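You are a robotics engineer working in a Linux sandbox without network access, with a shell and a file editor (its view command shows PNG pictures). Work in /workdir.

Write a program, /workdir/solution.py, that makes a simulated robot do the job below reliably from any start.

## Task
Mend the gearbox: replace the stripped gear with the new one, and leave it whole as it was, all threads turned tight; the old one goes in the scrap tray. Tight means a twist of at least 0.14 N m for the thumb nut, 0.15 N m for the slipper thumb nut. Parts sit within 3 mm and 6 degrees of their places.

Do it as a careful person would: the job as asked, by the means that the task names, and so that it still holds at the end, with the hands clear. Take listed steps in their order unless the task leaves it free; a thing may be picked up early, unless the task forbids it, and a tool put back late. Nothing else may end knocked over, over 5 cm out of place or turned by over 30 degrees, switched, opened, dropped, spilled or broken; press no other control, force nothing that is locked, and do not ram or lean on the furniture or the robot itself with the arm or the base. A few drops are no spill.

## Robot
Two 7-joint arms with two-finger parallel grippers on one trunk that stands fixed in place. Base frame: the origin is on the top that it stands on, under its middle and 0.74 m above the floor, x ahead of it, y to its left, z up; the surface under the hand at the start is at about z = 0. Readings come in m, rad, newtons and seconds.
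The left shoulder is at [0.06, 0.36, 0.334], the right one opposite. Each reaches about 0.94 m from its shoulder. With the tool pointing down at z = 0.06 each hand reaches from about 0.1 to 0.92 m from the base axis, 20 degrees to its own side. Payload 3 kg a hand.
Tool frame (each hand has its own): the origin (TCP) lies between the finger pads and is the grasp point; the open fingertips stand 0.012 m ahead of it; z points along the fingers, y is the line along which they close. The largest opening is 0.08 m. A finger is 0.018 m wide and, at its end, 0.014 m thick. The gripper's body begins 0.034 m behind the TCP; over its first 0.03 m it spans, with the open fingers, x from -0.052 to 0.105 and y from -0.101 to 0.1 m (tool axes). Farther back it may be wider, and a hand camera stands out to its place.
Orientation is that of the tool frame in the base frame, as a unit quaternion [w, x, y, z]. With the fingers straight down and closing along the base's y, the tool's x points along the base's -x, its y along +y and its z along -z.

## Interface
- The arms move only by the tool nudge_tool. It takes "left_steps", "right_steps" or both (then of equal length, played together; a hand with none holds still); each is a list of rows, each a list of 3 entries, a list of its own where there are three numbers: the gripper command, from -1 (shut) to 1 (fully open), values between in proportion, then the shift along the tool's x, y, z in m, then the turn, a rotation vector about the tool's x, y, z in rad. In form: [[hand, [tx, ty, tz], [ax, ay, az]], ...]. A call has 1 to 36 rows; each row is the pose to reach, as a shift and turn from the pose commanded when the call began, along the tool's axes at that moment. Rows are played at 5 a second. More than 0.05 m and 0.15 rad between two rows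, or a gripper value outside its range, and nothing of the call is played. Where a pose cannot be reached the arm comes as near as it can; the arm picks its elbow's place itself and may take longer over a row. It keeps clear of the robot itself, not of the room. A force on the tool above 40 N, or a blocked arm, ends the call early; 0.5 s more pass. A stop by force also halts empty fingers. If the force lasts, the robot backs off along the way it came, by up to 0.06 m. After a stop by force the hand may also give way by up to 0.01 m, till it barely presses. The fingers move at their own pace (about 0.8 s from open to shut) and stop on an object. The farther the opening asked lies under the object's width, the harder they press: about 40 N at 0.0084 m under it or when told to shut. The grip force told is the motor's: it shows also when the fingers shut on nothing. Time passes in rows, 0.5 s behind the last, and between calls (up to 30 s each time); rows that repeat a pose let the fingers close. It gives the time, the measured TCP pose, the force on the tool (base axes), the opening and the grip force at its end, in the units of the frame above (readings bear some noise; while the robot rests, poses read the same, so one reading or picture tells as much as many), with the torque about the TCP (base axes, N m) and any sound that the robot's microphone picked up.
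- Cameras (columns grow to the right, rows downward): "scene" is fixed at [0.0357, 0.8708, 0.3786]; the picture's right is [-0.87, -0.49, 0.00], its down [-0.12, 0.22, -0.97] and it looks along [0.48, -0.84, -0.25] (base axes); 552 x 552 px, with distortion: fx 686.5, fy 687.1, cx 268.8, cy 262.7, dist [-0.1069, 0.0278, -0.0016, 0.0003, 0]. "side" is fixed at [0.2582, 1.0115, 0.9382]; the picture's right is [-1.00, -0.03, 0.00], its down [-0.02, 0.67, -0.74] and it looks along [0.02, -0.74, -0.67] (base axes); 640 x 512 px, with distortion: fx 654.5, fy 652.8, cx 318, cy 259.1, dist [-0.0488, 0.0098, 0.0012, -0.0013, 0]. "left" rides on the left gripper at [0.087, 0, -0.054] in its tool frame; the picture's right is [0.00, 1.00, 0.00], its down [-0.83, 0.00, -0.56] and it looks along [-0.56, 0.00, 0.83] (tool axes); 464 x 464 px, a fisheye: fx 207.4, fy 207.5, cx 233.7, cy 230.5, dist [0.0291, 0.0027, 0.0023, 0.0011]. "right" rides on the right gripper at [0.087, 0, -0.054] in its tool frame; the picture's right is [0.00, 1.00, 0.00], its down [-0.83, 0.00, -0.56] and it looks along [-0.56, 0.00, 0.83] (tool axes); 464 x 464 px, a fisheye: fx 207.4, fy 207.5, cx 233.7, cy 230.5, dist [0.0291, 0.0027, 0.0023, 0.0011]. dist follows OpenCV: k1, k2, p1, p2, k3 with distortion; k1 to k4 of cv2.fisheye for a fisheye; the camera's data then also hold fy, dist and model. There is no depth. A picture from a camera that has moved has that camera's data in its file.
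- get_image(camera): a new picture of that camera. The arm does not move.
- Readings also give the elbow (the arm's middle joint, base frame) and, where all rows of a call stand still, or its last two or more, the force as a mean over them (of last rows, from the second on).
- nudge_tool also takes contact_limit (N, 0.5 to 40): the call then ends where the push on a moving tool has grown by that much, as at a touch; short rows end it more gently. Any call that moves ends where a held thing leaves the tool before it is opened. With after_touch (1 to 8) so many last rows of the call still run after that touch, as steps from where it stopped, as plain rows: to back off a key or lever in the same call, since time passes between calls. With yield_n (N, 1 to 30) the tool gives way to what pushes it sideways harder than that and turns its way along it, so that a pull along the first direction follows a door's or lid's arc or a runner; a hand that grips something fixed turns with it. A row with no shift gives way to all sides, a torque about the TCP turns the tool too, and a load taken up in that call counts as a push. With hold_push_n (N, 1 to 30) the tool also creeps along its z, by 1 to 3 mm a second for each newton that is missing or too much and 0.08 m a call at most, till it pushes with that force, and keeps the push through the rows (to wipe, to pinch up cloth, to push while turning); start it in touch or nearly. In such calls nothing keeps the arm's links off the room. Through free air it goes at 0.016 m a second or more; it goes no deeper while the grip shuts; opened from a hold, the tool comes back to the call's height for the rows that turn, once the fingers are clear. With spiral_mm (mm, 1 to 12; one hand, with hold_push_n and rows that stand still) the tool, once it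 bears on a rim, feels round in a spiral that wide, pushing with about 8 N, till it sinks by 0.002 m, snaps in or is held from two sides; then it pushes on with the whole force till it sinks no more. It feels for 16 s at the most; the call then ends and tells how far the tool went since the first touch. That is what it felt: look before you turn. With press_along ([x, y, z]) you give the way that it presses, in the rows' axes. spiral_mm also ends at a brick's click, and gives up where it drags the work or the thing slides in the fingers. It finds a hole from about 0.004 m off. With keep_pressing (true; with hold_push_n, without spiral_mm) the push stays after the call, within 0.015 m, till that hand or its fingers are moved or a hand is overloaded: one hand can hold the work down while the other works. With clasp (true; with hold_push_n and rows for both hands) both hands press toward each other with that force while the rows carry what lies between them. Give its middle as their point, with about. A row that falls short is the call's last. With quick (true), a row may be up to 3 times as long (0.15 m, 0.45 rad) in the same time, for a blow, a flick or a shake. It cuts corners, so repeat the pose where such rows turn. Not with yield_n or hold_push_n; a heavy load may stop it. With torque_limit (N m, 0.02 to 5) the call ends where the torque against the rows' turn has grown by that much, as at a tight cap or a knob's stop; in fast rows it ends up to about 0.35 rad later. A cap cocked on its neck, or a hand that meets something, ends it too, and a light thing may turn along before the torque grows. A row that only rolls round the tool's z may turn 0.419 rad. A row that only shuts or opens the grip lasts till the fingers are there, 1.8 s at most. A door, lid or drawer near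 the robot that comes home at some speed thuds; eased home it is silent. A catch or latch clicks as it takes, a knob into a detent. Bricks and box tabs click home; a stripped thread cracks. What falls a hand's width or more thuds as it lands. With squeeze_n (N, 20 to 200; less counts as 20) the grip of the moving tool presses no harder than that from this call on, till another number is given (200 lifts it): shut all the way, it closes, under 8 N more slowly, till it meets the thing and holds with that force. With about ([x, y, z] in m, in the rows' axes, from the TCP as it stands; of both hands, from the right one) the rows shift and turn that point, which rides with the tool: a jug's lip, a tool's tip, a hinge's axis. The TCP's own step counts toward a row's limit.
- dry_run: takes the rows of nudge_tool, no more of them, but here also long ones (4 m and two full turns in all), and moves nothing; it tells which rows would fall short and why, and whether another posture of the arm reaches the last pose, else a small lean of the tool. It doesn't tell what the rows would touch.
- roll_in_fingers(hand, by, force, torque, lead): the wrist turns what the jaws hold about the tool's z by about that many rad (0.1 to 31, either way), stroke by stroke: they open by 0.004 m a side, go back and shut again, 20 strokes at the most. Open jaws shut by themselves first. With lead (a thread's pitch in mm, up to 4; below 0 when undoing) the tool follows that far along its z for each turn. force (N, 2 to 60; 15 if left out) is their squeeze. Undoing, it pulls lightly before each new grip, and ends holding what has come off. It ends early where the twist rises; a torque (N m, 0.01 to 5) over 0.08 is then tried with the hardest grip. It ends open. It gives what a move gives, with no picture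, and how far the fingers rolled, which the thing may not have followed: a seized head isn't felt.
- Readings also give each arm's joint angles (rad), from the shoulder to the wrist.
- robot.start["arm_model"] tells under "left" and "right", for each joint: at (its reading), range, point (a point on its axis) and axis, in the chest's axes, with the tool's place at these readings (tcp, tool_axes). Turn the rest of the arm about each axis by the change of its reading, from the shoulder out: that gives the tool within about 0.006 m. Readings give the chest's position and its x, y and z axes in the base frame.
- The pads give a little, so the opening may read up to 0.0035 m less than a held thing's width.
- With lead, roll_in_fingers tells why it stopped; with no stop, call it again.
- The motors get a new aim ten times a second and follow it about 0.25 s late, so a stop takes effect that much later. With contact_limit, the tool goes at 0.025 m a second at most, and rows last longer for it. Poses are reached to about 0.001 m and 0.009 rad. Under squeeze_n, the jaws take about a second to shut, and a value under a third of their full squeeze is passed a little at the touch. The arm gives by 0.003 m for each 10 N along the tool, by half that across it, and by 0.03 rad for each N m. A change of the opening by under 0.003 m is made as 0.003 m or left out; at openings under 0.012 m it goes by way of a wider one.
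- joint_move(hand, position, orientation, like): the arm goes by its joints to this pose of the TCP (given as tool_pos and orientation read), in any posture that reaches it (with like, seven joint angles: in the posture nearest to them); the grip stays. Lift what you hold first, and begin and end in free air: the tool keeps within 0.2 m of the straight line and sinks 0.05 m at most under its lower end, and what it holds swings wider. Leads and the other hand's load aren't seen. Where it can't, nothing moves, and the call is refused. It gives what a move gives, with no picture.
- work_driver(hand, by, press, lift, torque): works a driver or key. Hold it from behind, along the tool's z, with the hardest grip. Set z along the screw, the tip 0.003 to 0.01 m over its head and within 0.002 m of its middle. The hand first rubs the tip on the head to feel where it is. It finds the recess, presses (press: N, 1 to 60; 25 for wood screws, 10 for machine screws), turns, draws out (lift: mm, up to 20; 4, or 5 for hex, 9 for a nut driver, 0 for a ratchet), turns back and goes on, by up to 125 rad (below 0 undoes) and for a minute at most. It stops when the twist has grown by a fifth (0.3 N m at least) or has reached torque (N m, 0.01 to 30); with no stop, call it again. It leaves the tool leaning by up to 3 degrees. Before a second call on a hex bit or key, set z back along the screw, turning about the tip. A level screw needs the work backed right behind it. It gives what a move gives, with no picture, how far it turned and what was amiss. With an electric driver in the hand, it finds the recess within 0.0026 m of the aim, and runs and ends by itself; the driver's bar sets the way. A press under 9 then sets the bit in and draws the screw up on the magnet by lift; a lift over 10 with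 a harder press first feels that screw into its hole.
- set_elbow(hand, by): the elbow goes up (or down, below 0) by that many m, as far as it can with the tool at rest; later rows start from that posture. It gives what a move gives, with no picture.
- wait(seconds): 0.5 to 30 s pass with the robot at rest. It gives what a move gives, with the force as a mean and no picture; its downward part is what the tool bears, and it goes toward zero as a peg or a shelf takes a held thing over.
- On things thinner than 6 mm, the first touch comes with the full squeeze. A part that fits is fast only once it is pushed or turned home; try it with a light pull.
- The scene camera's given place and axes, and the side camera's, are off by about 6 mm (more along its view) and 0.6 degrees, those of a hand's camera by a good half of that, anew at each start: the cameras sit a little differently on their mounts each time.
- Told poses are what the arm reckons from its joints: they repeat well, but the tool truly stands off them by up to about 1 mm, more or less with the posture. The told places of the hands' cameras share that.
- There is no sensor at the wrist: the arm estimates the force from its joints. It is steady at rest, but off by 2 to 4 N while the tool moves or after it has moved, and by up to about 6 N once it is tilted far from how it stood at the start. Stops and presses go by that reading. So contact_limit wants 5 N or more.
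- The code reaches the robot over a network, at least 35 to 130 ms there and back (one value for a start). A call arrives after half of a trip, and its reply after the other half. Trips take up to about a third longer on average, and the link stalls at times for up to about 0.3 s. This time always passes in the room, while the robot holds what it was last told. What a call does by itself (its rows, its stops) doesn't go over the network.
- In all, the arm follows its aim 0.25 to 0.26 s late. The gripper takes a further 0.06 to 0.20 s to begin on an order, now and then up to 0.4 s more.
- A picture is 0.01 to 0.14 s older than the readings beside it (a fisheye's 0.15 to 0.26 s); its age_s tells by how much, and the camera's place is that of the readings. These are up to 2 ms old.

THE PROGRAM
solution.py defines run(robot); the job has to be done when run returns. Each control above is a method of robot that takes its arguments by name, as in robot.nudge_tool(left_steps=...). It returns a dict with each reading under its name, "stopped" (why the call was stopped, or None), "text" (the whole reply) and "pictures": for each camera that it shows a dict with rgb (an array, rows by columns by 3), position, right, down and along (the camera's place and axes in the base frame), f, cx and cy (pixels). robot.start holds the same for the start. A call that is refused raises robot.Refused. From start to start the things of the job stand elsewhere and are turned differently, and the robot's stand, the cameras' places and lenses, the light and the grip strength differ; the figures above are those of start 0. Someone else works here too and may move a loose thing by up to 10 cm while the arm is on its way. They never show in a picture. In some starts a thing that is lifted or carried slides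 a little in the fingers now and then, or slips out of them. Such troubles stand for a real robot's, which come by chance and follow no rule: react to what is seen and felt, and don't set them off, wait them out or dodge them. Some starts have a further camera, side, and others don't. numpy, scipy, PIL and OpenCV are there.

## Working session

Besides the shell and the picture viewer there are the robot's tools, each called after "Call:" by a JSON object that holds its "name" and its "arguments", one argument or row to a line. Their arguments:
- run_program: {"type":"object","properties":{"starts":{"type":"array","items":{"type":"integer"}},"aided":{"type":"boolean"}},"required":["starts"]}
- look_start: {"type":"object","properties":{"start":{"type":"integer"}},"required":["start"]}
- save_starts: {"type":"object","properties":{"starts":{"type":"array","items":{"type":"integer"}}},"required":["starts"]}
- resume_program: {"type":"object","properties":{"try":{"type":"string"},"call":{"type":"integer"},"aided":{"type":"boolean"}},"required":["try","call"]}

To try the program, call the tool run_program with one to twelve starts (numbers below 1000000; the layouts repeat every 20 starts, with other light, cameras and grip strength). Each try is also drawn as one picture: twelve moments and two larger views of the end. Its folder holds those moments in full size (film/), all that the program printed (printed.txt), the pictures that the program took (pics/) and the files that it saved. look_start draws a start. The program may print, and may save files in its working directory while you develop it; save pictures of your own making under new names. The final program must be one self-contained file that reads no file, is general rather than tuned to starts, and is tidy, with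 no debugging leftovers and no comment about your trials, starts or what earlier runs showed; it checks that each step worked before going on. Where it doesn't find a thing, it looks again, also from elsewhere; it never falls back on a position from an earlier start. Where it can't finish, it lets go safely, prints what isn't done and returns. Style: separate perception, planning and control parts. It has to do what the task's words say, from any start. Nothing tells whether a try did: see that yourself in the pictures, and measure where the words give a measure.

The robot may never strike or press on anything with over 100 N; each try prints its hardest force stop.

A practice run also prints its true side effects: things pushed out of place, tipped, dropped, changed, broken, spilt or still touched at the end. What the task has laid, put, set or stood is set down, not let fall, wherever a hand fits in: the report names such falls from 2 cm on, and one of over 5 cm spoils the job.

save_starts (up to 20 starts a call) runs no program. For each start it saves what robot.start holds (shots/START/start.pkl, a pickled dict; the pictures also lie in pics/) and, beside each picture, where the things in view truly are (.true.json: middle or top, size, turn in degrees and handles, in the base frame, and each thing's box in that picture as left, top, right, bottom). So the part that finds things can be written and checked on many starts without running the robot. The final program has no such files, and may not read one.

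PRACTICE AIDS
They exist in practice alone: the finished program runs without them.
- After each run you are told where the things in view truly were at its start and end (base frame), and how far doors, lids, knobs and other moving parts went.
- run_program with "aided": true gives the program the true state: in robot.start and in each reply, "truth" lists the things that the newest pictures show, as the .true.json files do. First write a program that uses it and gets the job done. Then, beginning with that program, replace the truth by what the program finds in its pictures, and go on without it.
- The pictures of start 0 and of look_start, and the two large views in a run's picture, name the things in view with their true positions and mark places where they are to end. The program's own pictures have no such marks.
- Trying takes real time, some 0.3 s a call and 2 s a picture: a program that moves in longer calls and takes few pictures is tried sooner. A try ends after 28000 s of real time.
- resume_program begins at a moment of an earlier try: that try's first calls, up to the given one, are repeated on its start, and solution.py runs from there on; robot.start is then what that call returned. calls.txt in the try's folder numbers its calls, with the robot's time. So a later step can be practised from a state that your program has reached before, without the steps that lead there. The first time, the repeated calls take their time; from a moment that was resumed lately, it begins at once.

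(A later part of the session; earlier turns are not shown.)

```bash
cd /workdir && cat src/a_model.py src/c_plan.py
```

```text
"""Mend the gearbox: strip it down, swap the idler gear, scrap the old one and build it up again.

The right arm does the work and looks through its own hand camera; the left arm stands aside.
The file has five parts: the model of the things, perception, planning, control and the job.
Lengths are in metres and angles in radians.
"""
from dataclasses import dataclass, field, replace
from functools import partial
from itertools import groupby, product

import cv2
import numpy as np
from scipy import ndimage, optimize
from scipy.spatial.transform import Rotation

TURN = 2 * np.pi
UP = np.array([0.0, 0.0, 1.0])
WORK_AREA = ((0.0, 0.68), (-0.32, 0.56))        # x and y ranges of the table that is mapped


class Failure(Exception):
    """A step that could not be done."""


def spin(yaw):
    return Rotation.from_euler("z", yaw).as_matrix()


def wrap(angle, period=TURN):
    return (angle + period / 2) % period - period / 2


# ======================================================================================
# Model of the things
# ======================================================================================

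@dataclass(frozen=True)
class Prism:
    """An upright cylinder, drawn out over a rectangle (x0, y0, x1, y1), with its paints."""
    low: float
    high: float
    radius: float
    face: str
    wall: str = None
    core: tuple = (0.0, 0.0, 0.0, 0.0)

    def level_distance(self, points):
        return np.linalg.norm(points[..., :2] - np.clip(points[..., :2], self.core[:2], self.core[2:]), axis=-1) - self.radius


def disc(z, radius, paint, y=0.0):
    """A round mark on a level face."""
    return Prism(z, z, radius, paint, core=(0.0, y, 0.0, y))


def bore(height, radius, paint="hole"):
    """A hole as it shows on the top and on the bottom."""
    return disc(height + 2e-5, radius, paint), disc(-2e-5, radius, paint)


@dataclass(frozen=True)
class Kind:
    """What a thing looks like and how it is held. Its origin is the middle of its foot."""
    prisms: tuple
    width: float            # across the grip
    height: float
    grip_height: float = 0.015      # of the TCP over the foot
    grip_y: float = 0.0
    tilt: float = 0.0       # lean of the hand that keeps its body off the slipper shaft
    play: float = 0.008     # room on each side between the thing and the open fingers
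    period: float = 0.0     # least turn after which it looks the same; 0 for round things
    two_sided: bool = False     # whether it serves as well upside down

    @property
    def waist(self):
        """The height of the middle of its widest part."""
        widest = max(self.prisms, key=lambda p: p.radius)
        return (widest.low + widest.high) / 2

    @property
    def rims(self):
        """Points on its edges."""
        return np.array([(p.radius * np.cos(a), y + p.radius * np.sin(a), z) for p in self.prisms if p.high > p.low
                         for y in np.unique(np.linspace(p.core[1], p.core[3], 7)) for z in (p.low, p.high)
                         for a in np.arange(12) * TURN / 12])

    @property
    def reach(self):
        return max(np.hypot(max(-p.core[0], p.core[2]), max(-p.core[1], p.core[3])) + p.radius
                   for p in self.prisms)


def paints_of(prisms):
    return {paint for p in prisms for paint in (p.face, p.wall) if paint}


def gear_kind(paint, wall, two_sided):
    prisms = (Prism(0, 0.014, 0.0127, paint, wall), Prism(0.014, 0.017, 0.006, paint), *bore(0.017, 0.0028))
    return Kind(prisms, 0.027, 0.017, grip_height=0.0195, tilt=np.radians(15), play=0.0065, two_sided=two_sided)


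STUD_Y, SHAFT_Y, IDLER_Y, DIFFERENTIAL_Y = 0.075, -0.034, -0.011, 0.029
SHAFT_TOP = 0.098

SLIPPER_NUT = Kind((Prism(0, 0.014, 0.012, "red"), *bore(0.014, 0.003)), 0.024, 0.014, two_sided=True)
THUMB_NUT = Kind((Prism(0, 0.014, 0.010, "blue"), *bore(0.014, 0.0025)), 0.020, 0.014, two_sided=True)
SPRING = Kind((Prism(0, 0.014, 0.007, "green"), *bore(0.014, 0.0042, "any")),
              0.014, 0.014, two_sided=True)
PRESSURE_PLATE = Kind((Prism(0, 0.005, 0.018, "orange"), Prism(0.005, 0.010, 0.010, "orange"),
                       *bore(0.010, 0.003)), 0.036, 0.010, grip_height=0.014)
SPUR_GEAR = Kind((Prism(0, 0.008, 0.0267, "grey", "shade"), *bore(0.008, 0.003)),
                 0.055, 0.008, grip_height=0.0145, two_sided=True)
INNER_PLATE = Kind((Prism(0, 0.005, 0.008, "grey", "any"), Prism(0.005, 0.010, 0.020, "grey", "any"),
                    disc(0.01001, 0.0188, "brown"), disc(0.010015, 0.0108, "grey"), *bore(0.010, 0.003)),
                   0.040, 0.010, grip_height=0.016, tilt=np.radians(15))
OLD_GEAR = gear_kind("brown", "brown", two_sided=True)
NEW_GEAR = gear_kind("white", "shade", two_sided=False)
COVER = Kind((Prism(0, 0.022, 0.011, "black", core=(0, -STUD_Y, 0, STUD_Y)),
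              Prism(0, 0.022, 0.0206, "black", core=(0, SHAFT_Y, 0, DIFFERENTIAL_Y)),
              Prism(0, 0.022, 0.033, "black", core=(0, DIFFERENTIAL_Y, 0, DIFFERENTIAL_Y)),
              disc(0.02201, 0.008, "grey", SHAFT_Y), disc(0.02202, 0.004, "any", SHAFT_Y),
              disc(0.02201, 0.011, "grey", DIFFERENTIAL_Y), disc(0.02202, 0.0065, "any", DIFFERENTIAL_Y)),
             0.0413, 0.022, grip_height=0.0195, grip_y=-0.008, tilt=np.radians(15), play=0.0075, period=TURN)
TRAY = Kind((Prism(0, 0.022, 0.006, "red", core=(-0.034, -0.044, 0.034, 0.044)),), 0.08, 0.022, period=np.pi)
TRAY_FLOOR = 0.004
TRAY_SHELL = (replace(TRAY.prisms[0], high=TRAY_FLOOR),
              *(Prism(0, TRAY.height, 0.003, "red", core=core) for x, y in ((0.038, 0.048), (-0.038, -0.048))
                for core in ((x, -0.048, x, 0.048), (-0.038, y, 0.038, y))))

# What stays fixed to the table when the parts are off: holder, housing, differential, shaft and studs.
# Its y axis runs from stud to stud.
HOUSING = (Prism(0, 0.008, 0.002, "shade", core=(-0.048, -0.098, 0.048, 0.098)),
           *(replace(p, low=0.008, high=0.026) for p in COVER.prisms[:3]),
           *(Prism(0.026, top, radius, "shade", core=(0, y, 0, y)) for y, radius, top in (
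               (DIFFERENTIAL_Y, 0.026, 0.041), (DIFFERENTIAL_Y, 0.006, 0.056), (SHAFT_Y, 0.011, 0.041),
               (SHAFT_Y, 0.003, SHAFT_TOP), (STUD_Y, 0.003, 0.055), (-STUD_Y, 0.003, 0.055))))

# The room that the whole gearbox takes up.
ENVELOPE = (HOUSING[0],
            *(Prism(0.008, 0.048, p.radius + 0.002, "any", core=p.core) for p in COVER.prisms[:3]),
            Prism(0.048, 0.066, 0.028, "any", core=(0, SHAFT_Y, 0, SHAFT_Y)),
            Prism(0.066, 0.104, 0.013, "any", core=(0, SHAFT_Y, 0, SHAFT_Y)),
            Prism(0.048, 0.062, 0.011, "any", core=(0, -STUD_Y, 0, STUD_Y)))


def finger_prisms(opening):
    """The two fingers in the tool frame."""
    return [Prism(low, high, 0.003, "any", core=(-0.008, min(near, far), 0.008, max(near, far)))
            for side in (-1, 1) for low, high, inner, outer in ((-0.012, 0.014, 0.001, 0.018), (-0.036, -0.004, 0.008, 0.03))
            for near, far in [(side * (opening / 2 + inner), side * (opening / 2 + outer))]]


def hand_points(opening):
    """Points on the outside of the hand, its camera and the wrist, in the tool frame."""
    fingers = [(x, side * (opening / 2 + out), z) for x in (-0.009, 0.009) for side in (-1, 1)
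               for out, z in ((0.0, 0.012), (0.014, 0.012), (0.018, -0.008), (0.026, -0.024))]
    body = [(x, y, z) for x in (-0.023, 0.0, 0.023) for y in np.linspace(-0.1, 0.1, 11) for z in (-0.034, -0.09)]
    box = [(-0.052, y, z) for y in (-0.025, 0.0, 0.025) for z in (-0.045, -0.08)]
    camera = [(x, y, -0.04) for x in (0.07, 0.088, 0.105) for y in (-0.02, 0.0, 0.02)]
    wrist = [(0.06 * np.cos(a), 0.06 * np.sin(a), -0.16) for a in np.arange(8) * TURN / 8]
    return np.array(fingers + body + box + camera + wrist)


def pointing_down(yaw, tilt=0.0):
    """The tool's axes. At yaw 0 the fingers close along y; a tilt raises the camera's side."""
    return spin(yaw) @ np.diag([-1.0, 1.0, -1.0]) @ Rotation.from_euler("y", tilt).as_matrix()


@dataclass
class Pose:
    position: np.ndarray
    rotation: np.ndarray = field(default_factory=lambda: np.eye(3))

    @classmethod
    def flat(cls, x, y, z=0.0, yaw=0.0):
        return cls(np.array([x, y, z], float), spin(yaw))

    @property
    def yaw(self):
        return np.arctan2(-self.rotation[0, 1], self.rotation[1, 1])

    def at(self, x=0.0, y=0.0, z=0.0):
        return Pose(self.position + self.rotation @ [x, y, z], self.rotation)

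    @property
    def lean(self):
        return np.arccos(np.clip(self.rotation[2, 2], -1, 1))

    def turned(self, turn, height):
        """Turned by a rotation vector about the point at this height on its axis."""
        return Pose(self.at(z=height).position, Rotation.from_rotvec(turn).as_matrix() @ self.rotation).at(z=-height)

    def local(self, points):
        return (points - self.position) @ self.rotation

    def seen_from(self, frame):
        return Pose(frame.local(self.position), frame.rotation.T @ self.rotation)

    def carried_by(self, frame):
        return Pose(frame.at(*self.position).position, frame.rotation @ self.rotation)


def free_space(points, things):
    """The distance from points to the table and to the nearest of these things, taken as solid below their tops."""
    return np.min([points[:, 2], *(np.maximum(p.level_distance(local), local[:, 2] - p.high)
                                   for pose, prisms in things for local in [pose.local(points)] for p in prisms)], axis=0)


@dataclass
class Part:
    """A part of the gearbox, its place there, and where it is now."""
    name: str
    kind: Kind
    station: float          # along the gearbox
    seat: float             # height of its foot when it is home
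    entry: float            # height of its foot where it first meets its post
    pitch: float = 0.0      # of its thread, if it is a nut
    swing: tuple = ()       # yaws, from the gearbox's, between which the hand turns it
    home: bool = True
    place: Pose = None      # where it was last seen or put while it is off the gearbox


def gearbox_parts():
    """The parts over the idler, in the order in which they come off."""
    wide, narrow = np.radians([0, 250]), np.radians([38, 142])
    return [Part("slipper thumb nut", SLIPPER_NUT, SHAFT_Y, 0.090, SHAFT_TOP, 0.001, wide),
            Part("slipper spring", SPRING, SHAFT_Y, 0.076, SHAFT_TOP),
            Part("pressure plate", PRESSURE_PLATE, SHAFT_Y, 0.066, SHAFT_TOP),
            Part("spur gear", SPUR_GEAR, SHAFT_Y, 0.058, SHAFT_TOP),
            Part("inner slipper plate", INNER_PLATE, SHAFT_Y, 0.048, SHAFT_TOP),
            Part("thumb nut by the differential", THUMB_NUT, STUD_Y, 0.048, 0.055, 0.0008, wide),
            Part("thumb nut by the slipper", THUMB_NUT, -STUD_Y, 0.048, 0.055, 0.0008, narrow),
            Part("gear cover", COVER, 0.0, 0.026, 0.084)]


def gearbox_prisms(parts):
    """The shape of the gearbox with those of the parts that are home."""
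    return [*HOUSING, *(replace(p, low=p.low + part.seat, high=p.high + part.seat,
                                core=tuple(np.add(p.core, [0, part.station] * 2)))
                        for part in parts if part.home for p in part.kind.prisms if p.high > p.low)]


# ======================================================================================
# Planning
# ======================================================================================

TRAVEL_HEIGHT = 0.135       # of the TCP; what it holds then clears the gearbox
SHOULDERS = {"left": np.array([0.06, 0.36]), "right": np.array([0.06, -0.36])}
CRAMPED = ((SHOULDERS["left"], 0.215), (SHOULDERS["right"], 0.34), (np.zeros(2), 0.16))     # round the robot's own parts
HUB = np.array([0.27, 0.12])        # over this point the hand has room to turn
WRIST_MIDDLE = np.radians(45)       # the hand's yaw from the arm's bearing when the wrist is half way round
WRIST_SWING = np.radians(150)       # how far it turns from there with ease
TILT_RANGE = np.radians([-20, 45])  # over which the hand stays off the table while its fingers reach it


@dataclass
class Aim:
    """A pose of the hand. The yaw is not wrapped, since the wrist cannot turn without end."""
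    position: np.ndarray
    yaw: float
    tilt: float = 0.0

    @property
    def pose(self):
        return Pose(np.array(self.position, float), pointing_down(self.yaw, self.tilt))

    def at_height(self, z):
        return Aim(np.array([*self.position[:2], z]), self.yaw, self.tilt)

    def raised(self, by):
        return self.at_height(self.position[2] + by)

    def turned_to(self, yaw):
        return Aim(self.position, yaw, self.tilt)


def bearing(position, side="right"):
    outward = position[..., :2] - SHOULDERS[side]
    return np.arctan2(outward[..., 1], outward[..., 0])


def wrist_turn(position, yaw):
    return yaw - bearing(position) - WRIST_MIDDLE


def in_wrist_range(position, yaw):
    """The same yaw, less the whole turns that the wrist cannot make."""
    return yaw - TURN * np.round(wrist_turn(position, yaw) / TURN)


def grip_aim(kind, pose, yaw=None):
    """Where the hand is when it holds a thing at this pose; a round thing can be held at any yaw."""
    yaw = in_wrist_range(pose.position, pose.yaw + np.pi / 2) if yaw is None else yaw
    return Aim(pose.at(y=kind.grip_y, z=kind.grip_height).position, yaw, kind.tilt)


def held_pose(kind, aim):
    """The pose of the thing that the hand holds at this aim."""
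    return Pose(np.array(aim.position), spin(aim.yaw - np.pi / 2)).at(y=-kind.grip_y, z=-kind.grip_height)


def open_width(kind):
    return kind.width + 2 * kind.play


def hand_room(clearance, aim, opening):
    return clearance(aim.position + hand_points(opening) @ aim.pose.rotation.T).min()


def between(start, goal, count):
    """So many aims on the straight way from the start to the goal, which is the last of them."""
    return [Aim(start.position + (goal.position - start.position) * share, start.yaw + (goal.yaw - start.yaw) * share,
                start.tilt + (goal.tilt - start.tilt) * share) for share in np.arange(1, count + 1) / count]


def routes(start, goal, clearance=None):
    """Ways from one aim in the air to another, as lists of corners: straight, or turning over the hub.

    Those that keep the hand off tall things come first.
    """
    hub = np.array([*HUB, max(start.position[2], goal.position[2])])
    ways = [[goal], [Aim(hub, start.yaw, start.tilt), Aim(hub, goal.yaw, goal.tilt), goal]]

    def room(way):
        return min(hand_room(clearance, aim, 0.08) for a, b in zip([start, *way], way) for aim in between(a, b, 12))

    return sorted(ways, key=lambda way: -min(room(way), 0.0)) if clearance else ways


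def rank_aims(aims, clearance, opening, yaw_now):
    """The aims in the order of the room that they leave the hand, and then of the turn that they need."""
    return sorted(aims, key=lambda a: (abs(wrist_turn(a.position, a.yaw)) > WRIST_SWING,
                                       0.002 * abs(a.yaw - yaw_now) - min(hand_room(clearance, a, opening), 0.016)))


def grasps(terrain, kind, pose, yaw_now):
    """The ways to take hold of a thing on the table, the best first."""
    yaws = [None] if kind.period else np.radians(np.arange(-30, 256, 15))
    clearance = terrain.clearance(without=terrain.plan(pose, kind.prisms, 0.007))
    return rank_aims([grip_aim(kind, pose, yaw) for yaw in yaws], clearance, open_width(kind), yaw_now)


def tray_aims(terrain, kind, tray, yaw_now):
    """The ways to set a thing down in the middle of the tray, with the fingers along its length."""
    yaws = [in_wrist_range(tray.position, tray.yaw + half + off) for half in (0, np.pi) for off in np.radians([0, -20, 20])]
    aims = [grip_aim(kind, tray.at(z=TRAY_FLOOR), yaw) for yaw in yaws]
    return rank_aims(aims, terrain.clearance(without=terrain.plan(tray, TRAY.prisms, 0.015)), open_width(kind), yaw_now)


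def resting_places(terrain, kind, gearbox, kept, yaw_now, count=40):
    """Aims that set a thing down on free table near the gearbox, the best first; kept cells are left free."""
    spots = ground_grid((0.11, 0.52), (-0.16, 0.42), 0.01).reshape(-1, 3)
    for_thing, for_hand = terrain.clearance(kept=kept), terrain.clearance()
    elbow_room = np.array([np.linalg.norm(spots[:, :2] - centre, axis=1) - radius for centre, radius in CRAMPED]).min(axis=0)
    free = (for_thing(spots) > kind.width / 2) & (elbow_room > 0)
    spots, crowding = spots[free], np.maximum(0.04 - elbow_room[free], 0)
    outline = np.unique(kind.rims * [1, 1, 0], axis=0)
    sweep = np.array([(0.11 * np.cos(a), 0.11 * np.sin(a), TRAVEL_HEIGHT + 0.034) for a in np.arange(12) * TURN / 12])
    overhead = for_hand(spots[:, None] + sweep).min(axis=1)
    distance = np.linalg.norm(spots - gearbox.position, axis=1)
    choices = []
    for yaw in np.radians(np.arange(0, 241, 15 if kind.period else 30)):
        pose = Pose.flat(0, 0, 0, yaw - np.pi / 2)
        aim = grip_aim(kind, pose, yaw)
        gap = for_thing(spots[:, None] + outline @ pose.rotation.T).min(axis=1)
        room = for_hand(spots[:, None] + aim.position + hand_points(open_width(kind)) @ aim.pose.rotation.T).min(axis=1)
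        least = np.minimum(np.minimum(gap, room), overhead + 0.01)
        merit = (np.minimum(gap, 0.026) + np.minimum(room, 0.022) + 4 * np.minimum(least, 0.012)
                 - 0.06 * distance - 0.15 * crowding - 0.002 * abs(yaw - yaw_now))
        usable = (least > 0.003) & (np.abs(wrist_turn(spots, yaw)) < WRIST_SWING)
        choices += [(merit[i], Aim(spots[i] + aim.position, yaw, kind.tilt)) for i in np.nonzero(usable)[0]]
    chosen = []
    for _, aim in sorted(choices, key=lambda c: -c[0]):
        if all(np.linalg.norm(aim.position - a.position) + 0.03 * abs(aim.yaw - a.yaw) > 0.025 for a in chosen):
            chosen.append(aim)
        if len(chosen) == count:
            break
    return chosen


def levelled(kind, pose, aim):
    """A thing gripped at this aim, as a kind that is put down as near to level as the hand can turn it, and its lean then."""
    in_hand = pose.seen_from(aim.pose)

    def lean(tilt):
        angle = Pose(in_hand.position, pointing_down(0.0, tilt) @ in_hand.rotation).lean
        return min(angle, np.pi - angle + (0.0 if kind.two_sided else 0.6))

    tilt = min(np.linspace(*TILT_RANGE, 14), key=lean)
    points = np.vstack([in_hand.position + kind.rims @ in_hand.rotation.T, hand_points(kind.width) + 0.002 * UP])
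    return replace(kind, tilt=tilt, grip_height=-(points @ pointing_down(0.0, tilt)[2]).min()), lean(tilt)


def rescue_grips(kind, pose, things, surroundings, tried):
    """The ways to take a thing that lies anyhow, the best first: each an aim and the kind as it is then held."""
    waist = pose.at(y=kind.grip_y, z=kind.waist).position
    things = [*things, (things[0][0], [Prism(0, SHAFT_TOP, 0.011, "any", core=(0, SHAFT_Y, 0, SHAFT_Y))])]
    ways = []
    for yaw in [in_wrist_range(waist, pose.yaw + np.pi / 2)] if kind.period else np.radians(np.arange(-30, 256, 10)):
        skew = abs(pose.rotation[:, 2] @ spin(yaw)[:, 1])
        gripped = replace(kind, width=kind.width * np.sqrt(1 - skew ** 2) + kind.height * skew, play=0.006)
        choices = []
        for tilt, depth in product(np.linspace(*TILT_RANGE, 7), (0.002, 0.005, 0.007, 0.009)):
            aim = Aim(waist - depth * pointing_down(yaw, tilt)[:, 2], yaw, tilt)
            room = hand_room(lambda points: np.minimum(free_space(points, things), surroundings(points)), aim, open_width(gripped))
            held, lean = levelled(gripped, pose, aim)
            awkward = 0.15 * abs(tilt) + 40 * depth + 2 * min(skew, 1.2 - skew) + 3 * max(abs(wrist_turn(waist, yaw)) - WRIST_SWING, 0)
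            cramped = -np.interp(room, (-0.05, 0.0, 0.0025, 0.01), (-30.0, 0.0, 0.6, 0.7))
            again = sum(np.linalg.norm(aim.position - a.position) < 0.01 and abs(yaw - a.yaw) < 0.4 for a in tried)
            cost = lean + awkward + cramped + again
            choices.append((cost, aim, held))
        ways += sorted(choices, key=lambda way: way[0])[:3]
    return [way[1:] for way in sorted(ways, key=lambda way: way[0])]


def taking_grip(kind, pose, giving):
    """The pose in which the other hand takes an upturned thing from the hand at the giving pose, and the kind as then held.

    It comes from the opposite side, with its fingers across the giver's or, on a long thing, beside them.
    """
    held = replace(kind, tilt=0.0, grip_height=max(kind.waist + 0.007, 0.014), grip_y=kind.grip_y - 0.022 * bool(kind.period))
    square = giving.turned(np.cross(giving.rotation[:, 2], pose.rotation[:, 2]), 0.0).rotation
    axes = square @ np.diag([1.0, -1.0, -1.0]) @ spin(0.0 if kind.period else np.pi / 2)
    return Pose(pose.at(y=held.grip_y, z=kind.waist + 0.007).position, axes), held


def circle_aims(terrain, spot, yaw_now):
    """Views of a spot from four sides, as close as there is room for."""
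    clearance, aims = terrain.clearance(), []
    for yaw in np.radians([0, 85, 170, 250]):
        stacked = [Aim(np.array([*spot[:2], z]), yaw) for z in (TRAVEL_HEIGHT, 0.18, 0.23)]
        aims += [aim for aim in stacked if hand_room(clearance, aim, 0.08) > 0.006][:1]
    return aims if yaw_now < 2.2 else aims[::-1]


def search_spots(here):
    """This spot, and then spots all over the table, the nearest first."""
    spots = [np.array([x, y]) for x in (0.26, 0.42) for y in (-0.08, 0.14, 0.36)]
    return [here[:2], *sorted(spots, key=lambda spot: np.linalg.norm(spot - here[:2]))]


def survey_aims():
    """High views that cover the table between them."""
    return [Aim(np.array(position), *np.radians(angles)) for position, angles in (
        ((0.40, 0.10, 0.34), (0, 25)), ((0.27, -0.06, 0.30), (90, 10)),
        ((0.42, 0.12, 0.33), (180, 10)), ((0.30, 0.20, 0.30), (255, 10)))]


def calibration_aims(gearbox):
    """Close views of the gearbox from its four sides."""
    return [Aim(gearbox.at(y=y, z=TRAVEL_HEIGHT).position, in_wrist_range(gearbox.position, gearbox.yaw + np.radians(yaw)))
            for y, yaw in ((-0.04, 255), (0.02, 180), (0.03, 90), (-0.03, 0))]
```

```bash
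cd /workdir && cat src/b_percept.py
```

```text
# ======================================================================================
# Perception
# ======================================================================================

# Paints as ranges of log(red / green), log(blue / green) and log(brightness / the table's).
PAINTS = {
    "red": ((0.42, 3.0), (-0.52, 0.25), (-3.0, 1.0)),
    "blue": ((-0.6, 0.2), (0.24, 3.0), (-3.0, 1.0)),
    "green": ((-2.0, -0.03), (-0.9, -0.14), (-3.0, -0.1)),
    "orange": ((0.08, 0.62), (-2.5, -0.55), (-2.0, 1.0)),
    "brown": ((0.235, 0.48), (-0.42, -0.15), (-2.4, 0.3)),
    "white": ((-0.06, 0.07), (-0.14, 0.06), (-0.25, 1.5)),
    "grey": ((-0.08, 0.07), (-0.13, 0.10), (-0.6, 1.5)),
    "shade": ((-0.08, 0.14), (-0.22, 0.10), (-2.6, 0.8)),
    "black": ((-0.10, 0.09), (-0.15, 0.12), (-3.0, 0.35)),
    "mat": ((-0.45, -0.1), (-0.25, 0.05), (-0.7, 0.8)),
    "hole": ((-1.0, 1.0), (-1.0, 1.0), (-4.0, -0.7)),
}
PAINT_BLUR = np.array([0.05, 0.08, 0.25])
BODY_ROW = 340          # the gripper's body shows below this row
FIELD_RADIUS = 228      # of the fisheye's picture circle


def log_colour(rgb):
    """Two chroma values and the brightness of each pixel."""
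    level = np.log(rgb + 6.0)
    brightness = np.log(rgb.mean(axis=-1) + 6.0)
    return np.stack([level[..., 0] - level[..., 1], level[..., 2] - level[..., 1], brightness], axis=-1)


class Camera:
    """The hand camera: its white balance, the table's colour, and how it really sits on its mount."""

    def __init__(self, picture):
        rgb = picture["rgb"].astype(np.float32)
        body = np.median(rgb[405:440, 150:310].reshape(-1, 3), axis=0)      # the gripper is grey
        self.gain = (body.mean() / body).astype(np.float32)
        colours = log_colour(cv2.GaussianBlur(rgb, (0, 0), 1.5) * self.gain)[60:270, 100:360].reshape(-1, 3)
        tinted = colours[colours[:, 0] - colours[:, 1] > 0.2]
        self.table = np.median(tinted if len(tinted) else colours, axis=0)[:2]
        self.mount = np.zeros(6)        # shift and turn, in the camera's axes


class View:
    """One fisheye picture with its geometry and its paints."""

    def __init__(self, picture, camera, tool, opening):
        self.camera, self.tool = camera, tool
        self.told_position = np.array(picture["position"], float)
        self.told_axes = np.array([picture["right"], picture["down"], picture["along"]], float)
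        self.focal = np.array([picture["f"], picture["fy"]])
        self.centre = np.array([picture["cx"], picture["cy"]])
        self.lens = np.array(picture["dist"], float)
        self.rgb = cv2.GaussianBlur(picture["rgb"].astype(np.float32), (0, 0), 0.8) * camera.gain
        self.colour = log_colour(self.rgb)
        rows, columns = np.indices(self.colour.shape[:2])
        self.in_field = np.hypot(columns - self.centre[0], rows - self.centre[1]) < FIELD_RADIUS
        self.blind = ~self.in_field | (rows > BODY_ROW) | self.silhouette(tool, finger_prisms(opening), grow=3)
        self.colour[..., 2] -= self._table_light()
        self.matches = {}

    def _table_light(self):
        """The brightness that the table has, or would have, at each pixel."""
        wood = (np.linalg.norm(self.colour[..., :2] - self.camera.table, axis=-1) < 0.1) & self.in_field
        level = cv2.GaussianBlur(self.colour[..., 2], (0, 0), 1.0)
        wood = ndimage.binary_erosion(wood, iterations=2)
        usual = np.median(level[wood] if wood.sum() > 500 else level[self.in_field])
        light = cv2.morphologyEx(np.where(wood, level, 0), cv2.MORPH_CLOSE, np.ones((45, 45), np.uint8))
        known = (light > 0).astype(np.float32)
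        return (cv2.GaussianBlur(light, (0, 0), 8) + 0.02 * usual) / (cv2.GaussianBlur(known, (0, 0), 8) + 0.02)

    @property
    def position(self):
        return self.told_position + self.camera.mount[:3] @ self.told_axes

    @property
    def axes(self):
        return Rotation.from_rotvec(self.camera.mount[3:]).as_matrix() @ self.told_axes

    def project(self, points):
        local = (points - self.position) @ self.axes.T
        across = np.maximum(np.linalg.norm(local[..., :2], axis=-1), 1e-9)
        angle = np.minimum(np.arctan2(across, local[..., 2]), 1.6)
        return self.centre + self.focal * local[..., :2] * (self._bend(angle) / across)[..., None]

    def rays(self, pixels):
        flat = (pixels - self.centre) / self.focal
        bent = np.maximum(np.linalg.norm(flat, axis=-1), 1e-9)
        angle = bent
        for _ in range(5):
            angle = angle * bent / self._bend(angle)
        local = np.concatenate([flat * (np.sin(angle) / bent)[..., None], np.cos(angle)[..., None]], axis=-1)
        return local @ self.axes

    def _bend(self, angle):
        return angle * (1 + sum(k * angle ** (2 * i + 2) for i, k in enumerate(self.lens)))

    def match(self, paint):
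        """How well each pixel shows this paint, from 0 to 1."""
        if paint not in self.matches:
            if paint == "table":
                u, v = self.camera.table
                ranges = np.array([(u - 0.045, u + 0.06), (v - 0.11, v + 0.07), (-0.3, 0.5)])
            else:
                ranges = np.array(PAINTS[paint])
            outside = (self.colour - np.clip(self.colour, ranges[:, 0], ranges[:, 1])) / PAINT_BLUR
            self.matches[paint] = np.exp(-2 * (outside ** 2).sum(axis=-1)).astype(np.float32)
        return self.matches[paint]

    def widened(self, paint):
        return cv2.dilate(self.match(paint), cv2.getStructuringElement(cv2.MORPH_CROSS, (3, 3)))

    def sample(self, image, points):
        """The image's values where these points (rows by columns by 3) show."""
        pixels = self.project(points).astype(np.float32)
        return cv2.remap(image.astype(np.float32), pixels[..., 0], pixels[..., 1], cv2.INTER_LINEAR)

    def patch(self, pose, prisms, margin):
        """Rows and columns of the pixels round a thing."""
        corners = [pose.at(x, y, z).position for p in prisms for z in (p.low, p.high)
                   for x in (p.core[0] - p.radius - margin, p.core[2] + p.radius + margin)
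                   for y in np.linspace(p.core[1] - p.radius - margin, p.core[3] + p.radius + margin, 4)]
        hull = cv2.convexHull(self.project(np.array(corners)).round().astype(np.int32))
        inside = cv2.fillConvexPoly(np.zeros(self.in_field.shape, np.uint8), hull, 1)
        return np.nonzero(inside.astype(bool) & self.in_field)

    def silhouette(self, pose, prisms, grow=0):
        rows, columns = self.patch(pose, prisms, 0.001)
        mask = np.zeros(self.in_field.shape, bool)
        outline = draw(prisms, pose, self.position, self.rays(np.stack([columns, rows], axis=-1)), 1e-4)[1]
        mask[rows, columns] = outline < 0
        return ndimage.binary_dilation(mask, iterations=grow) if grow else mask

    def explained(self, things, terrain):
        """How well the table, its lasting clutter and these things, each a pose and prisms, account for each pixel."""
        rays = self.rays(np.moveaxis(np.indices(self.in_field.shape)[::-1], 0, -1))
        ground = self.position + rays * self.position[2] / np.maximum(-rays[..., 2:], 0.05)
        clutter = terrain.clutter[terrain.cells(ground)] * np.maximum(self.match("shade"), self.match("grey"))
        return np.max([self.match("table"), clutter, *(
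            self.match(paint) * self.silhouette(pose, [p for p in prisms if paint in paints_of([p])], grow=2)
            for pose, prisms in things for paint in paints_of(p for p in prisms if p.high > p.low) - {"any"})], axis=0)


def draw(prisms, pose, origins, rays, softness):
    """Cast rays at a thing. Gives each surface's share of each ray and the ray's distance to the outline.

    A surface is named by its paint and by whether it is a wall.
    """
    origin, rays = pose.local(origins), rays @ pose.rotation
    eye = origin[..., 2].mean()
    climb = np.where(np.abs(rays[:, 2]) < 1e-6, 1e-6, rays[:, 2])
    level = np.maximum((rays[:, :2] ** 2).sum(axis=-1), 1e-12)
    shares, outline = {}, np.full(len(rays), np.inf)

    def off_core(prism, distance):
        point = origin[..., :2] + distance[:, None] * rays[:, :2]
        return point - np.clip(point, prism.core[:2], prism.core[2:])

    def paint_over(surface, gap):
        cover = np.clip(0.5 - gap / softness, 0, 1)
        for other in shares:
            shares[other] = shares[other] * (1 - cover)
        shares[surface] = shares.get(surface, 0) + cover

    for _, layer in groupby(sorted(prisms, key=lambda p: -abs((p.low + p.high) / 2 - eye)), lambda p: (p.low, p.high)):
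        faces = []
        for prism in layer:
            ends = np.sort([(prism.low - origin[..., 2]) / climb, (prism.high - origin[..., 2]) / climb], axis=0)
            ends = np.clip(ends, 0, 2)
            faces.append((prism.face, np.linalg.norm(off_core(prism, ends[0]), axis=-1) - prism.radius))
            if prism.high > prism.low:
                distance = ends[0]
                for _ in range(3 if any(prism.core) else 1):
                    slope = (off_core(prism, distance) * rays[:, :2]).sum(axis=-1)
                    distance = np.clip(distance - slope / level, *ends)
                gap = np.linalg.norm(off_core(prism, distance), axis=-1) - prism.radius
                paint_over((prism.wall or prism.face, True), gap)
                outline = np.minimum(outline, gap)
        for paint, gap in faces:
            paint_over((paint, False), gap)
    return shares, outline


@dataclass
class Sighting:
    pose: Pose
    likeness: float     # how well the thing's own pixels show its paints
    apart: float        # how much of the rim round it shows another paint than its own
    on_table: float     # how much of that rim shows the table or other known things
    seen: float         # the share of it that is not hidden
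    news: float         # the share of it that known things do not account for

    @property
    def score(self):
        return self.likeness * self.apart


def settle(fits, pose_of, steps):
    """The pose_of(values) that suits the paints in all fits best, searched from zero with these first steps."""
    simplex = np.vstack([np.zeros(len(steps)), np.eye(len(steps))])
    best = optimize.minimize(lambda x: -sum(fit.gain(pose_of(x * steps)) for fit in fits), simplex[0], method="Nelder-Mead",
                             options={"initial_simplex": simplex, "xatol": 0.05, "fatol": 1.0, "maxfev": 50 * len(steps)})
    return pose_of(best.x * steps)


def scour(fits, pose_of, bounds):
    """The same, searched all over the range within these bounds."""
    best = optimize.differential_evolution(lambda x: -sum(fit.gain(pose_of(x)) for fit in fits), list(zip(-bounds, bounds)),
                                           x0=0 * bounds, popsize=12, maxiter=20, tol=0.02, polish=False, seed=0)
    return pose_of(best.x)


def polish(misses, pose_of, steps, rounds=8):
    """The pose_of(values), less than a step from zero, with the least misses, and the sum of their squares."""
    best = optimize.least_squares(lambda x: np.concatenate([miss(pose_of(x * steps)) for miss in misses]), 0 * steps,
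                                  bounds=(-0.7, 0.7), xtol=0.01, max_nfev=rounds)
    return pose_of(best.x * steps), best.cost


class Fit:
    """Fits a thing's drawn outline and paints to a picture.

    Among other known things, the blurred edge of a paint counts with it, and a wrong paint weighs less.
    """

    def __init__(self, view, kind, pose, hidden, known=None, samples=5000, margin=0.009):
        rows, columns = view.patch(pose, kind.prisms, margin)
        chosen = np.random.default_rng(0).permutation(len(rows))[:samples]
        self.view, self.kind = view, kind
        self.pixels = rows[chosen], columns[chosen]
        self.rays = view.rays(np.stack(self.pixels[::-1], axis=-1))
        self.visible = (1.0 - hidden[self.pixels]) * max(len(rows) / samples, 1.0)
        self.softness = 2.5 * np.linalg.norm(pose.position - view.position) / view.focal[0]
        match = view.match if known is None else view.widened
        self.match = {paint: match(paint)[self.pixels] for paint in paints_of(kind.prisms) - {"any"}}
        self.own = np.max([self.match[paint] for paint in set(self.match) - {"hole", "shade"}], axis=0)
        table = view.match("table")[self.pixels]
        self.known = table if known is None else known[self.pixels]
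        self.match["any"] = np.maximum(self.known - table, 0.5)
        ground = np.maximum(self.known, 0.5 - 0.3 * self.own)
        self.worth = {paint: self.visible * np.maximum(match - ground, -1.0 if known is None else -0.3)
                      for paint, match in self.match.items()}

    def drawn(self, pose):
        return draw(self.kind.prisms, pose, self.view.position, self.rays, self.softness)

    def gain(self, pose):
        """How much better the thing at this pose explains the pixels than its absence does."""
        return sum(share @ self.worth[paint] for (paint, _), share in self.drawn(pose)[0].items())

    def misses(self, poses, hollow=False):
        """A function for how far a pose near these fails to give the picture, with each surface's colour left free.

        If the thing is hollow, its hole has to be a darker shade of its face.
        """
        covered = np.any([self.view.silhouette(pose, self.kind.prisms, grow=3) for pose in poses], axis=0)
        nearest = ndimage.distance_transform_edt(covered, return_distances=False, return_indices=True)
        behind = self.view.rgb[tuple(nearest[:, self.pixels[0], self.pixels[1]])]
        weight = (self.visible * covered[self.pixels])[:, None]

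        def misses(pose):
            shares = self.drawn(pose)[0]
            wanted = weight * (self.view.rgb[self.pixels] - (1 - sum(shares.values()))[:, None] * behind)
            if hollow:
                shares[self.kind.prisms[0].face, False] += 0.3 * shares.pop((self.kind.prisms[-1].face, False))
            shares = weight * np.stack(list(shares.values()), axis=-1)
            colours = np.linalg.solve(shares.T @ shares + 1e-3 * np.eye(shares.shape[1]), shares.T @ wanted)
            return (wanted - shares @ colours).ravel()
        return misses

    def judge(self, pose):
        shares, outline = self.drawn(pose)
        telling = [(paint, share * self.visible) for (paint, _), share in shares.items() if paint not in ("any", "shade")]
        likeness = sum(share @ self.match[paint] for paint, share in telling) / (sum(s.sum() for _, s in telling) + 1e-6)
        rim = self.visible * (outline > self.softness) * (outline < self.softness + 0.004)
        rim = rim / (rim.sum() + 1e-6)
        ends = self.view.project(np.array([pose.at(y=y).position for y in (-self.kind.reach, self.kind.reach)]))
        in_field = np.linalg.norm(ends - self.view.centre, axis=-1).max() < FIELD_RADIUS
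        inside = (self.visible > 0) & (outline < 0)
        seen = in_field * inside.sum() / max((outline < 0).sum(), 1)
        news = inside @ (1 - self.known) / max(inside.sum(), 1)
        return Sighting(pose, likeness, 1 - rim @ np.minimum(self.own, 1 - self.known), rim @ self.known, seen, news)


def sight(view, kind, guess, hidden):
    """Look for a thing that rests on a level face within a few millimetres of the guess."""
    def shifted(start):
        return lambda x: Pose(start.position + [x[0], x[1], 0], spin(x[2:].sum()) @ start.rotation)

    steps = np.array([0.003, 0.003, 0.05] if kind.period else [0.003, 0.003])
    pose = guess
    for _ in range(2):
        fit, start = Fit(view, kind, pose, hidden), pose
        pose = settle([fit], shifted(start), steps)
        if np.linalg.norm(pose.position - start.position) < 0.003:
            break
    sighting = fit.judge(pose)
    if sighting.score > 0.6:
        sighting.pose = polish([fit.misses([pose])], shifted(pose), steps)[0]
    return sighting


def ground_grid(x_range, y_range, cell):
    """The middles of a grid's cells on the table, indexed by x and then by y."""
    x, y = np.meshgrid(np.arange(*x_range, cell), np.arange(*y_range, cell), indexing="ij")
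    return np.stack([x, y, np.zeros_like(x)], axis=-1)


def likely_places(views, usable, kind, levels=(0.0,), attitude=np.eye(3), area=WORK_AREA, count=4, least=0.22):
    """The poses, with the foot at one of these levels, at which a thing's plan matches the pictures best.

    For each view, usable holds the weight of each pixel's paint and the mask of those that show the scene.
    """
    cell = 0.002
    half = int(kind.reach / cell) + 5
    plan = ground_grid(*[(-half * cell, (half + 0.5) * cell)] * 2, cell) + UP
    turns = [spin(yaw) @ attitude for yaw in (np.arange(0, kind.period, np.radians(12)) if kind.period else [0.0])]
    names = {p.face for p in kind.prisms} - {"any"}
    templates = []
    for turn in turns:
        shares, outline = draw(kind.prisms, Pose(np.zeros(3), turn), plan.reshape(-1, 3), np.tile(-UP, (plan.size // 3, 1)), cell)
        rim = (outline > 0.002) & (outline < 0.008)
        templates.append({"own": -0.8 * rim / rim.sum(), **{name: shares[name, False] / (outline < 0).sum() for name in names}})
    scores = []
    for z in levels:
        grid = ground_grid(*area, cell) + (z + 0.7 * kind.height) * UP
        sight_lines = np.maximum(sum(view.sample(mask, grid) for view, (_, mask) in zip(views, usable)), min(len(views), 2))
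        paint = {name: sum(view.sample(view.match(name) * weight * mask, grid) for view, (weight, mask) in zip(views, usable))
                 / sight_lines for name in names}
        paint["own"] = np.max([paint[name] for name in names - {"hole"}], axis=0)
        scores += [sum(cv2.filter2D(paint[name], -1, weights.reshape(plan.shape[:2]).astype(np.float32))
                       for name, weights in template.items()) for template in templates]
    best = np.max(scores, axis=0)
    peaks = np.argwhere((best == ndimage.maximum_filter(best, 9)) & (best > least))
    places = []
    for peak in sorted(map(tuple, peaks), key=lambda p: -best[p])[:count]:
        level, turn = divmod(np.argmax([score[peak] for score in scores]), len(turns))
        middle = np.array([*grid[peak][:2], levels[level] + kind.height / 2])
        places.append(Pose(middle, turns[turn]).at(z=-kind.height / 2))
    return places


def search(view, kind, hidden, z=0.0):
    """All likely sightings of a thing in a picture, the best first."""
    found = [sight(view, kind, guess, hidden) for guess in likely_places([view], [(1.0, ~hidden)], kind, [z])]
    return sorted(found, key=lambda s: -s.score)


def fit_freely(views, known, kind, guess, cover):
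    """Fit a thing in any attitude near the guess to several pictures. cover(view, z) masks what hides that height."""
    middle = kind.waist
    hidden = [view.blind | cover(view, guess.at(z=middle).position[2] + 0.006) for view in views]

    def fits(pose, samples, margin=0.009):
        return [Fit(view, kind, pose, *masks, samples, margin) for view, *masks in zip(views, hidden, known)]

    def moves(pose, shift, turn):
        def moved(x):
            return Pose(pose.position + x[:3], pose.rotation).turned(pose.rotation[:, :len(x) - 3] @ x[3:], middle)
        return moved, np.array([shift] * 3 + ([turn / 4, turn, turn / 4] if kind.period else [turn, turn]))

    def flipped(pose):
        return pose.turned(np.pi * pose.rotation[:, 1], middle)

    if kind.period:
        pose = settle(fits(guess, 800), *moves(guess, 0.004, 0.3))
    else:
        pose = scour(fits(guess, 900, 0.018), *moves(guess, 0.018, 1.75))
    pose = settle(fits(pose, 1500), *moves(pose, 0.002, 0.15))
    marks = np.array([(s.likeness, s.apart, s.on_table, s.seen, s.news) for s in (fit.judge(pose) for fit in fits(pose, 3000))])
    sighting = Sighting(pose, *marks[:, 3] ** 2 @ marks / max(marks[:, 3] @ marks[:, 3], 1.5))
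    if sighting.score > 0.6:
        upright = Pose(pose.at(z=middle).position, spin(pose.yaw)).at(z=-middle)
        on_side = [upright.turned(np.pi / 2 * spin(k * np.pi / 8)[0], middle) for k in range(8 * (kind.width < 2 * kind.height))]
        misses = [fit.misses([pose, upright, flipped(upright), *on_side], hollow=True) for fit in fits(pose, 4000)]
        rivals = [pose, upright, *sorted(on_side, key=lambda p: sum(miss(p) @ miss(p) for miss in misses))[:1]]
        rivals += [] if kind.two_sided else [flipped(rival) for rival in rivals]
        R = sighting.R = [polish(misses, *moves(rival, 0.009, 0.5), rounds=15) for rival in rivals]
        sighting.pose = min(R, key=lambda p: p[1])[0]
    if kind.two_sided and sighting.pose.lean > np.pi / 2:
        sighting.pose = flipped(sighting.pose)
    return sighting


def locate(views, kind, things, terrain, area, guesses=()):
    """The pose of a thing that may lie in any way, or None. The first of the known things is the gearbox."""
    known = [view.explained(things, terrain) for view in views]
    gearbox, shape = things[0]

    def cover(view, z):
        above = [replace(p, low=max(p.low, min(z, p.high - 1e-4))) for p in shape if p.high > min(z, 0.09)]
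        return view.silhouette(gearbox, above)

    usable = [(1 - explained, ~view.blind) for view, explained in zip(views, known)]
    levels = (0.0, 0.009, 0.02, 0.034, 0.048, 0.062, 0.08)
    for attitude in (np.eye(3), np.diag([-1.0, 1.0, -1.0]))[:1 if kind.two_sided else 2]:
        guesses = [*guesses, *likely_places(views, usable, kind, levels, attitude, area, 3, 0.06)]
    for guess in guesses:
        seen = fit_freely(views, known, kind, guess, cover)
        gap = free_space(seen.pose.position + kind.rims @ seen.pose.rotation.T, things).min()
        if seen.score > 0.62 and seen.apart > 0.85 and seen.seen > 0.6 and seen.news > 0.18 and gap < 0.007:
            sunk = -free_space(seen.pose.position + kind.rims @ seen.pose.rotation.T, [(gearbox, shape[:1])]).min()
            return Pose(seen.pose.position + np.clip(sunk, 0.0, 0.008) * UP, seen.pose.rotation)
    return None


def nut_poses(gearbox):
    """The three nuts of the whole gearbox, each with its kind."""
    return [(SLIPPER_NUT, gearbox.at(y=SHAFT_Y, z=0.090)), (THUMB_NUT, gearbox.at(y=STUD_Y, z=0.048)),
            (THUMB_NUT, gearbox.at(y=-STUD_Y, z=0.048))]


def find_gearbox(views):
    """The gearbox's rough pose from its red nut and two blue ones, or None."""
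    guesses = []
    for view in views:
        blue = likely_places([view], [(1.0, ~view.blind)], THUMB_NUT, [0.048], count=8)
        guesses += [Pose.flat(*(a.position + b.position)[:2] / 2, 0, np.arctan2(*(b.position - a.position)[:2] * [-1, 1]))
                    for a in blue for b in blue
                    if abs(np.linalg.norm(a.position - b.position) - 2 * STUD_Y) < 0.015]

    def support(gearbox):
        """The least, over the nuts, of how well their paint shows where they would be."""
        spots = ground_grid(*[(-0.006, 0.007)] * 2, 0.003) + 0.012 * UP
        return min(np.mean([view.sample(view.match(kind.prisms[0].face), pose.position + spots).mean() for view in views])
                   for kind, pose in nut_poses(gearbox))

    best = max(guesses, key=support, default=None)
    return best if best is not None and support(best) > 0.3 else None


def calibrate(camera, views, gearbox):
    """Find the gearbox's exact pose and the camera's seat on its mount from views all round the nuts."""
    def placed(values):
        camera.mount = values[3:]
        return Pose.flat(*(gearbox.position[:2] + values[:2]), 0, gearbox.yaw + values[2])

    def misses(values):
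        nuts = nut_poses(placed(values))
        pixels = [view.project(nuts[index][1].at(z=0.007).position) - pixel for view, index, pixel in marks]
        return np.concatenate([np.ravel(pixels) / 0.3, values[3:6] / 0.003, values[6:] / 0.005])

    values = np.r_[np.zeros(3), camera.mount]
    for _ in range(2):
        marks = []
        for view in views:
            for index, (kind, pose) in enumerate(nut_poses(placed(values))):
                seen = sight(view, kind, pose, view.blind)
                if seen.likeness > 0.75 and seen.apart > 0.95 and seen.seen > 0.95:
                    marks.append((view, index, view.project(seen.pose.at(z=0.007).position)))
        if len(marks) < 8 or len({index for _, index, _ in marks}) < 3:
            return None
        values = optimize.least_squares(misses, values, loss="soft_l1", x_scale=0.001).x
    return placed(values)


class Terrain:
    """How high things stand on the table: a fixed layer for the big things and a mask of loose, low ones."""
    CELL = 0.004
    LOW = 0.024
    LEVELS = np.array([0.0, 0.008, 0.025, 0.036, 0.05, 0.064, 0.08, 0.105, 0.13, 0.16, 0.2])

    def __init__(self, views, gearbox):
        self.grid = ground_grid(*WORK_AREA, self.CELL)
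        votes = weights = 0
        for view in views:
            steepness = view.position[2] / np.linalg.norm(self.grid - view.position, axis=-1)
            weight = view.sample(~(view.blind | view.silhouette(gearbox, ENVELOPE, grow=2)), self.grid) * steepness ** 8
            votes, weights = votes + weight * view.sample(view.match("table"), self.grid), weights + weight
        self.holder = self.plan(gearbox, ENVELOPE)
        self.loose = (votes <= 0.5 * weights) & (self.holder == 0)
        bulky = ndimage.binary_opening(self.loose & (self.plan(gearbox, ENVELOPE, 0.012) == 0), np.ones((7, 7)))
        hull = self._hull(views, gearbox) * ndimage.binary_dilation(bulky, iterations=2) * self.loose
        self.fixed = np.maximum(self.holder, np.where(hull > 0.04, hull, 0))
        self.clutter = ndimage.binary_dilation(ndimage.binary_opening(bulky, np.ones((12, 12))))

    def _hull(self, views, gearbox):
        """The greatest height over each cell through which no picture shows the table or something flat."""
        through = [((np.max([view.match(p) for p in ("table", "mat", "red")], axis=0) > 0.5)
                    | view.silhouette(gearbox, ENVELOPE[:1])) & ~view.blind for view in views]
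        through = [ndimage.binary_opening(mask, iterations=2) for mask in through]
        hull = np.zeros(self.grid.shape[:2])
        for level, above in zip(self.LEVELS[2:], [*self.LEVELS[3:], 0.3]):
            clear = np.any([view.sample(mask, self.grid + level * UP) > 0.5 for view, mask in zip(views, through)], axis=0)
            hull[~clear] = above - 0.001
        return hull

    def plan(self, pose, prisms, margin=0.0):
        """The heights of a thing over the cells."""
        points = pose.local(self.grid)
        return np.max([(p.level_distance(points) < margin) * p.high for p in prisms], axis=0)

    def cells(self, points):
        index = np.round((points[..., :2] - self.grid[0, 0, :2]) / self.CELL).astype(int)
        return tuple(np.clip(index[..., k], 0, self.grid.shape[k] - 1) for k in range(2))

    def mark(self, kind, pose, there):
        """Note that a known low thing stands here, or has gone."""
        around = self.plan(pose, kind.prisms, 0.009) > 0
        self.fixed[around] = self.holder[around]
        self.loose[self.plan(pose, kind.prisms, 0.001 if there else 0.007) > 0] = there

    def update(self, view, hidden):
        """Take in what a new picture shows of the loose things under the camera."""
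        upward = (view.position - self.grid) / view.position[2]
        usable = (np.linalg.norm(upward[..., :2], axis=-1) < 0.9) & (view.sample(hidden, self.grid) < 0.1)
        usable &= view.sample(view.in_field, self.grid) > 0.9
        table = view.sample(view.match("table"), self.grid) > 0.4
        heights = np.maximum(self.fixed, self.loose * self.LOW)
        behind = np.any([heights[self.cells(self.grid + z * upward)] > z for z in np.arange(0, 0.11, 0.006)], axis=0)
        self.loose = (self.loose | (usable & ~behind)) & ~(usable & table)

    def clearance(self, without=None, kept=None):
        """A function that gives the level distance from points to what stands higher than they do."""
        loose = self.loose if without is None else self.loose & (without == 0)
        return self._distance_to(np.maximum(self.fixed, (loose if kept is None else loose | kept) * self.LOW))

    def surroundings(self):
        """The same for the big things other than the gearbox."""
        return self._distance_to(self.fixed * (self.holder == 0))

    def _distance_to(self, heights):
        fields = np.array([ndimage.distance_transform_edt(heights <= level) - ndimage.distance_transform_edt(heights > level)
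                           for level in self.LEVELS]) * self.CELL - self.CELL / 2

        def distance(points):
            level = np.clip(np.searchsorted(self.LEVELS, points[..., 2] - 0.003) - 1, 0, None)
            return fields[(level, *self.cells(points))]
        return distance
```

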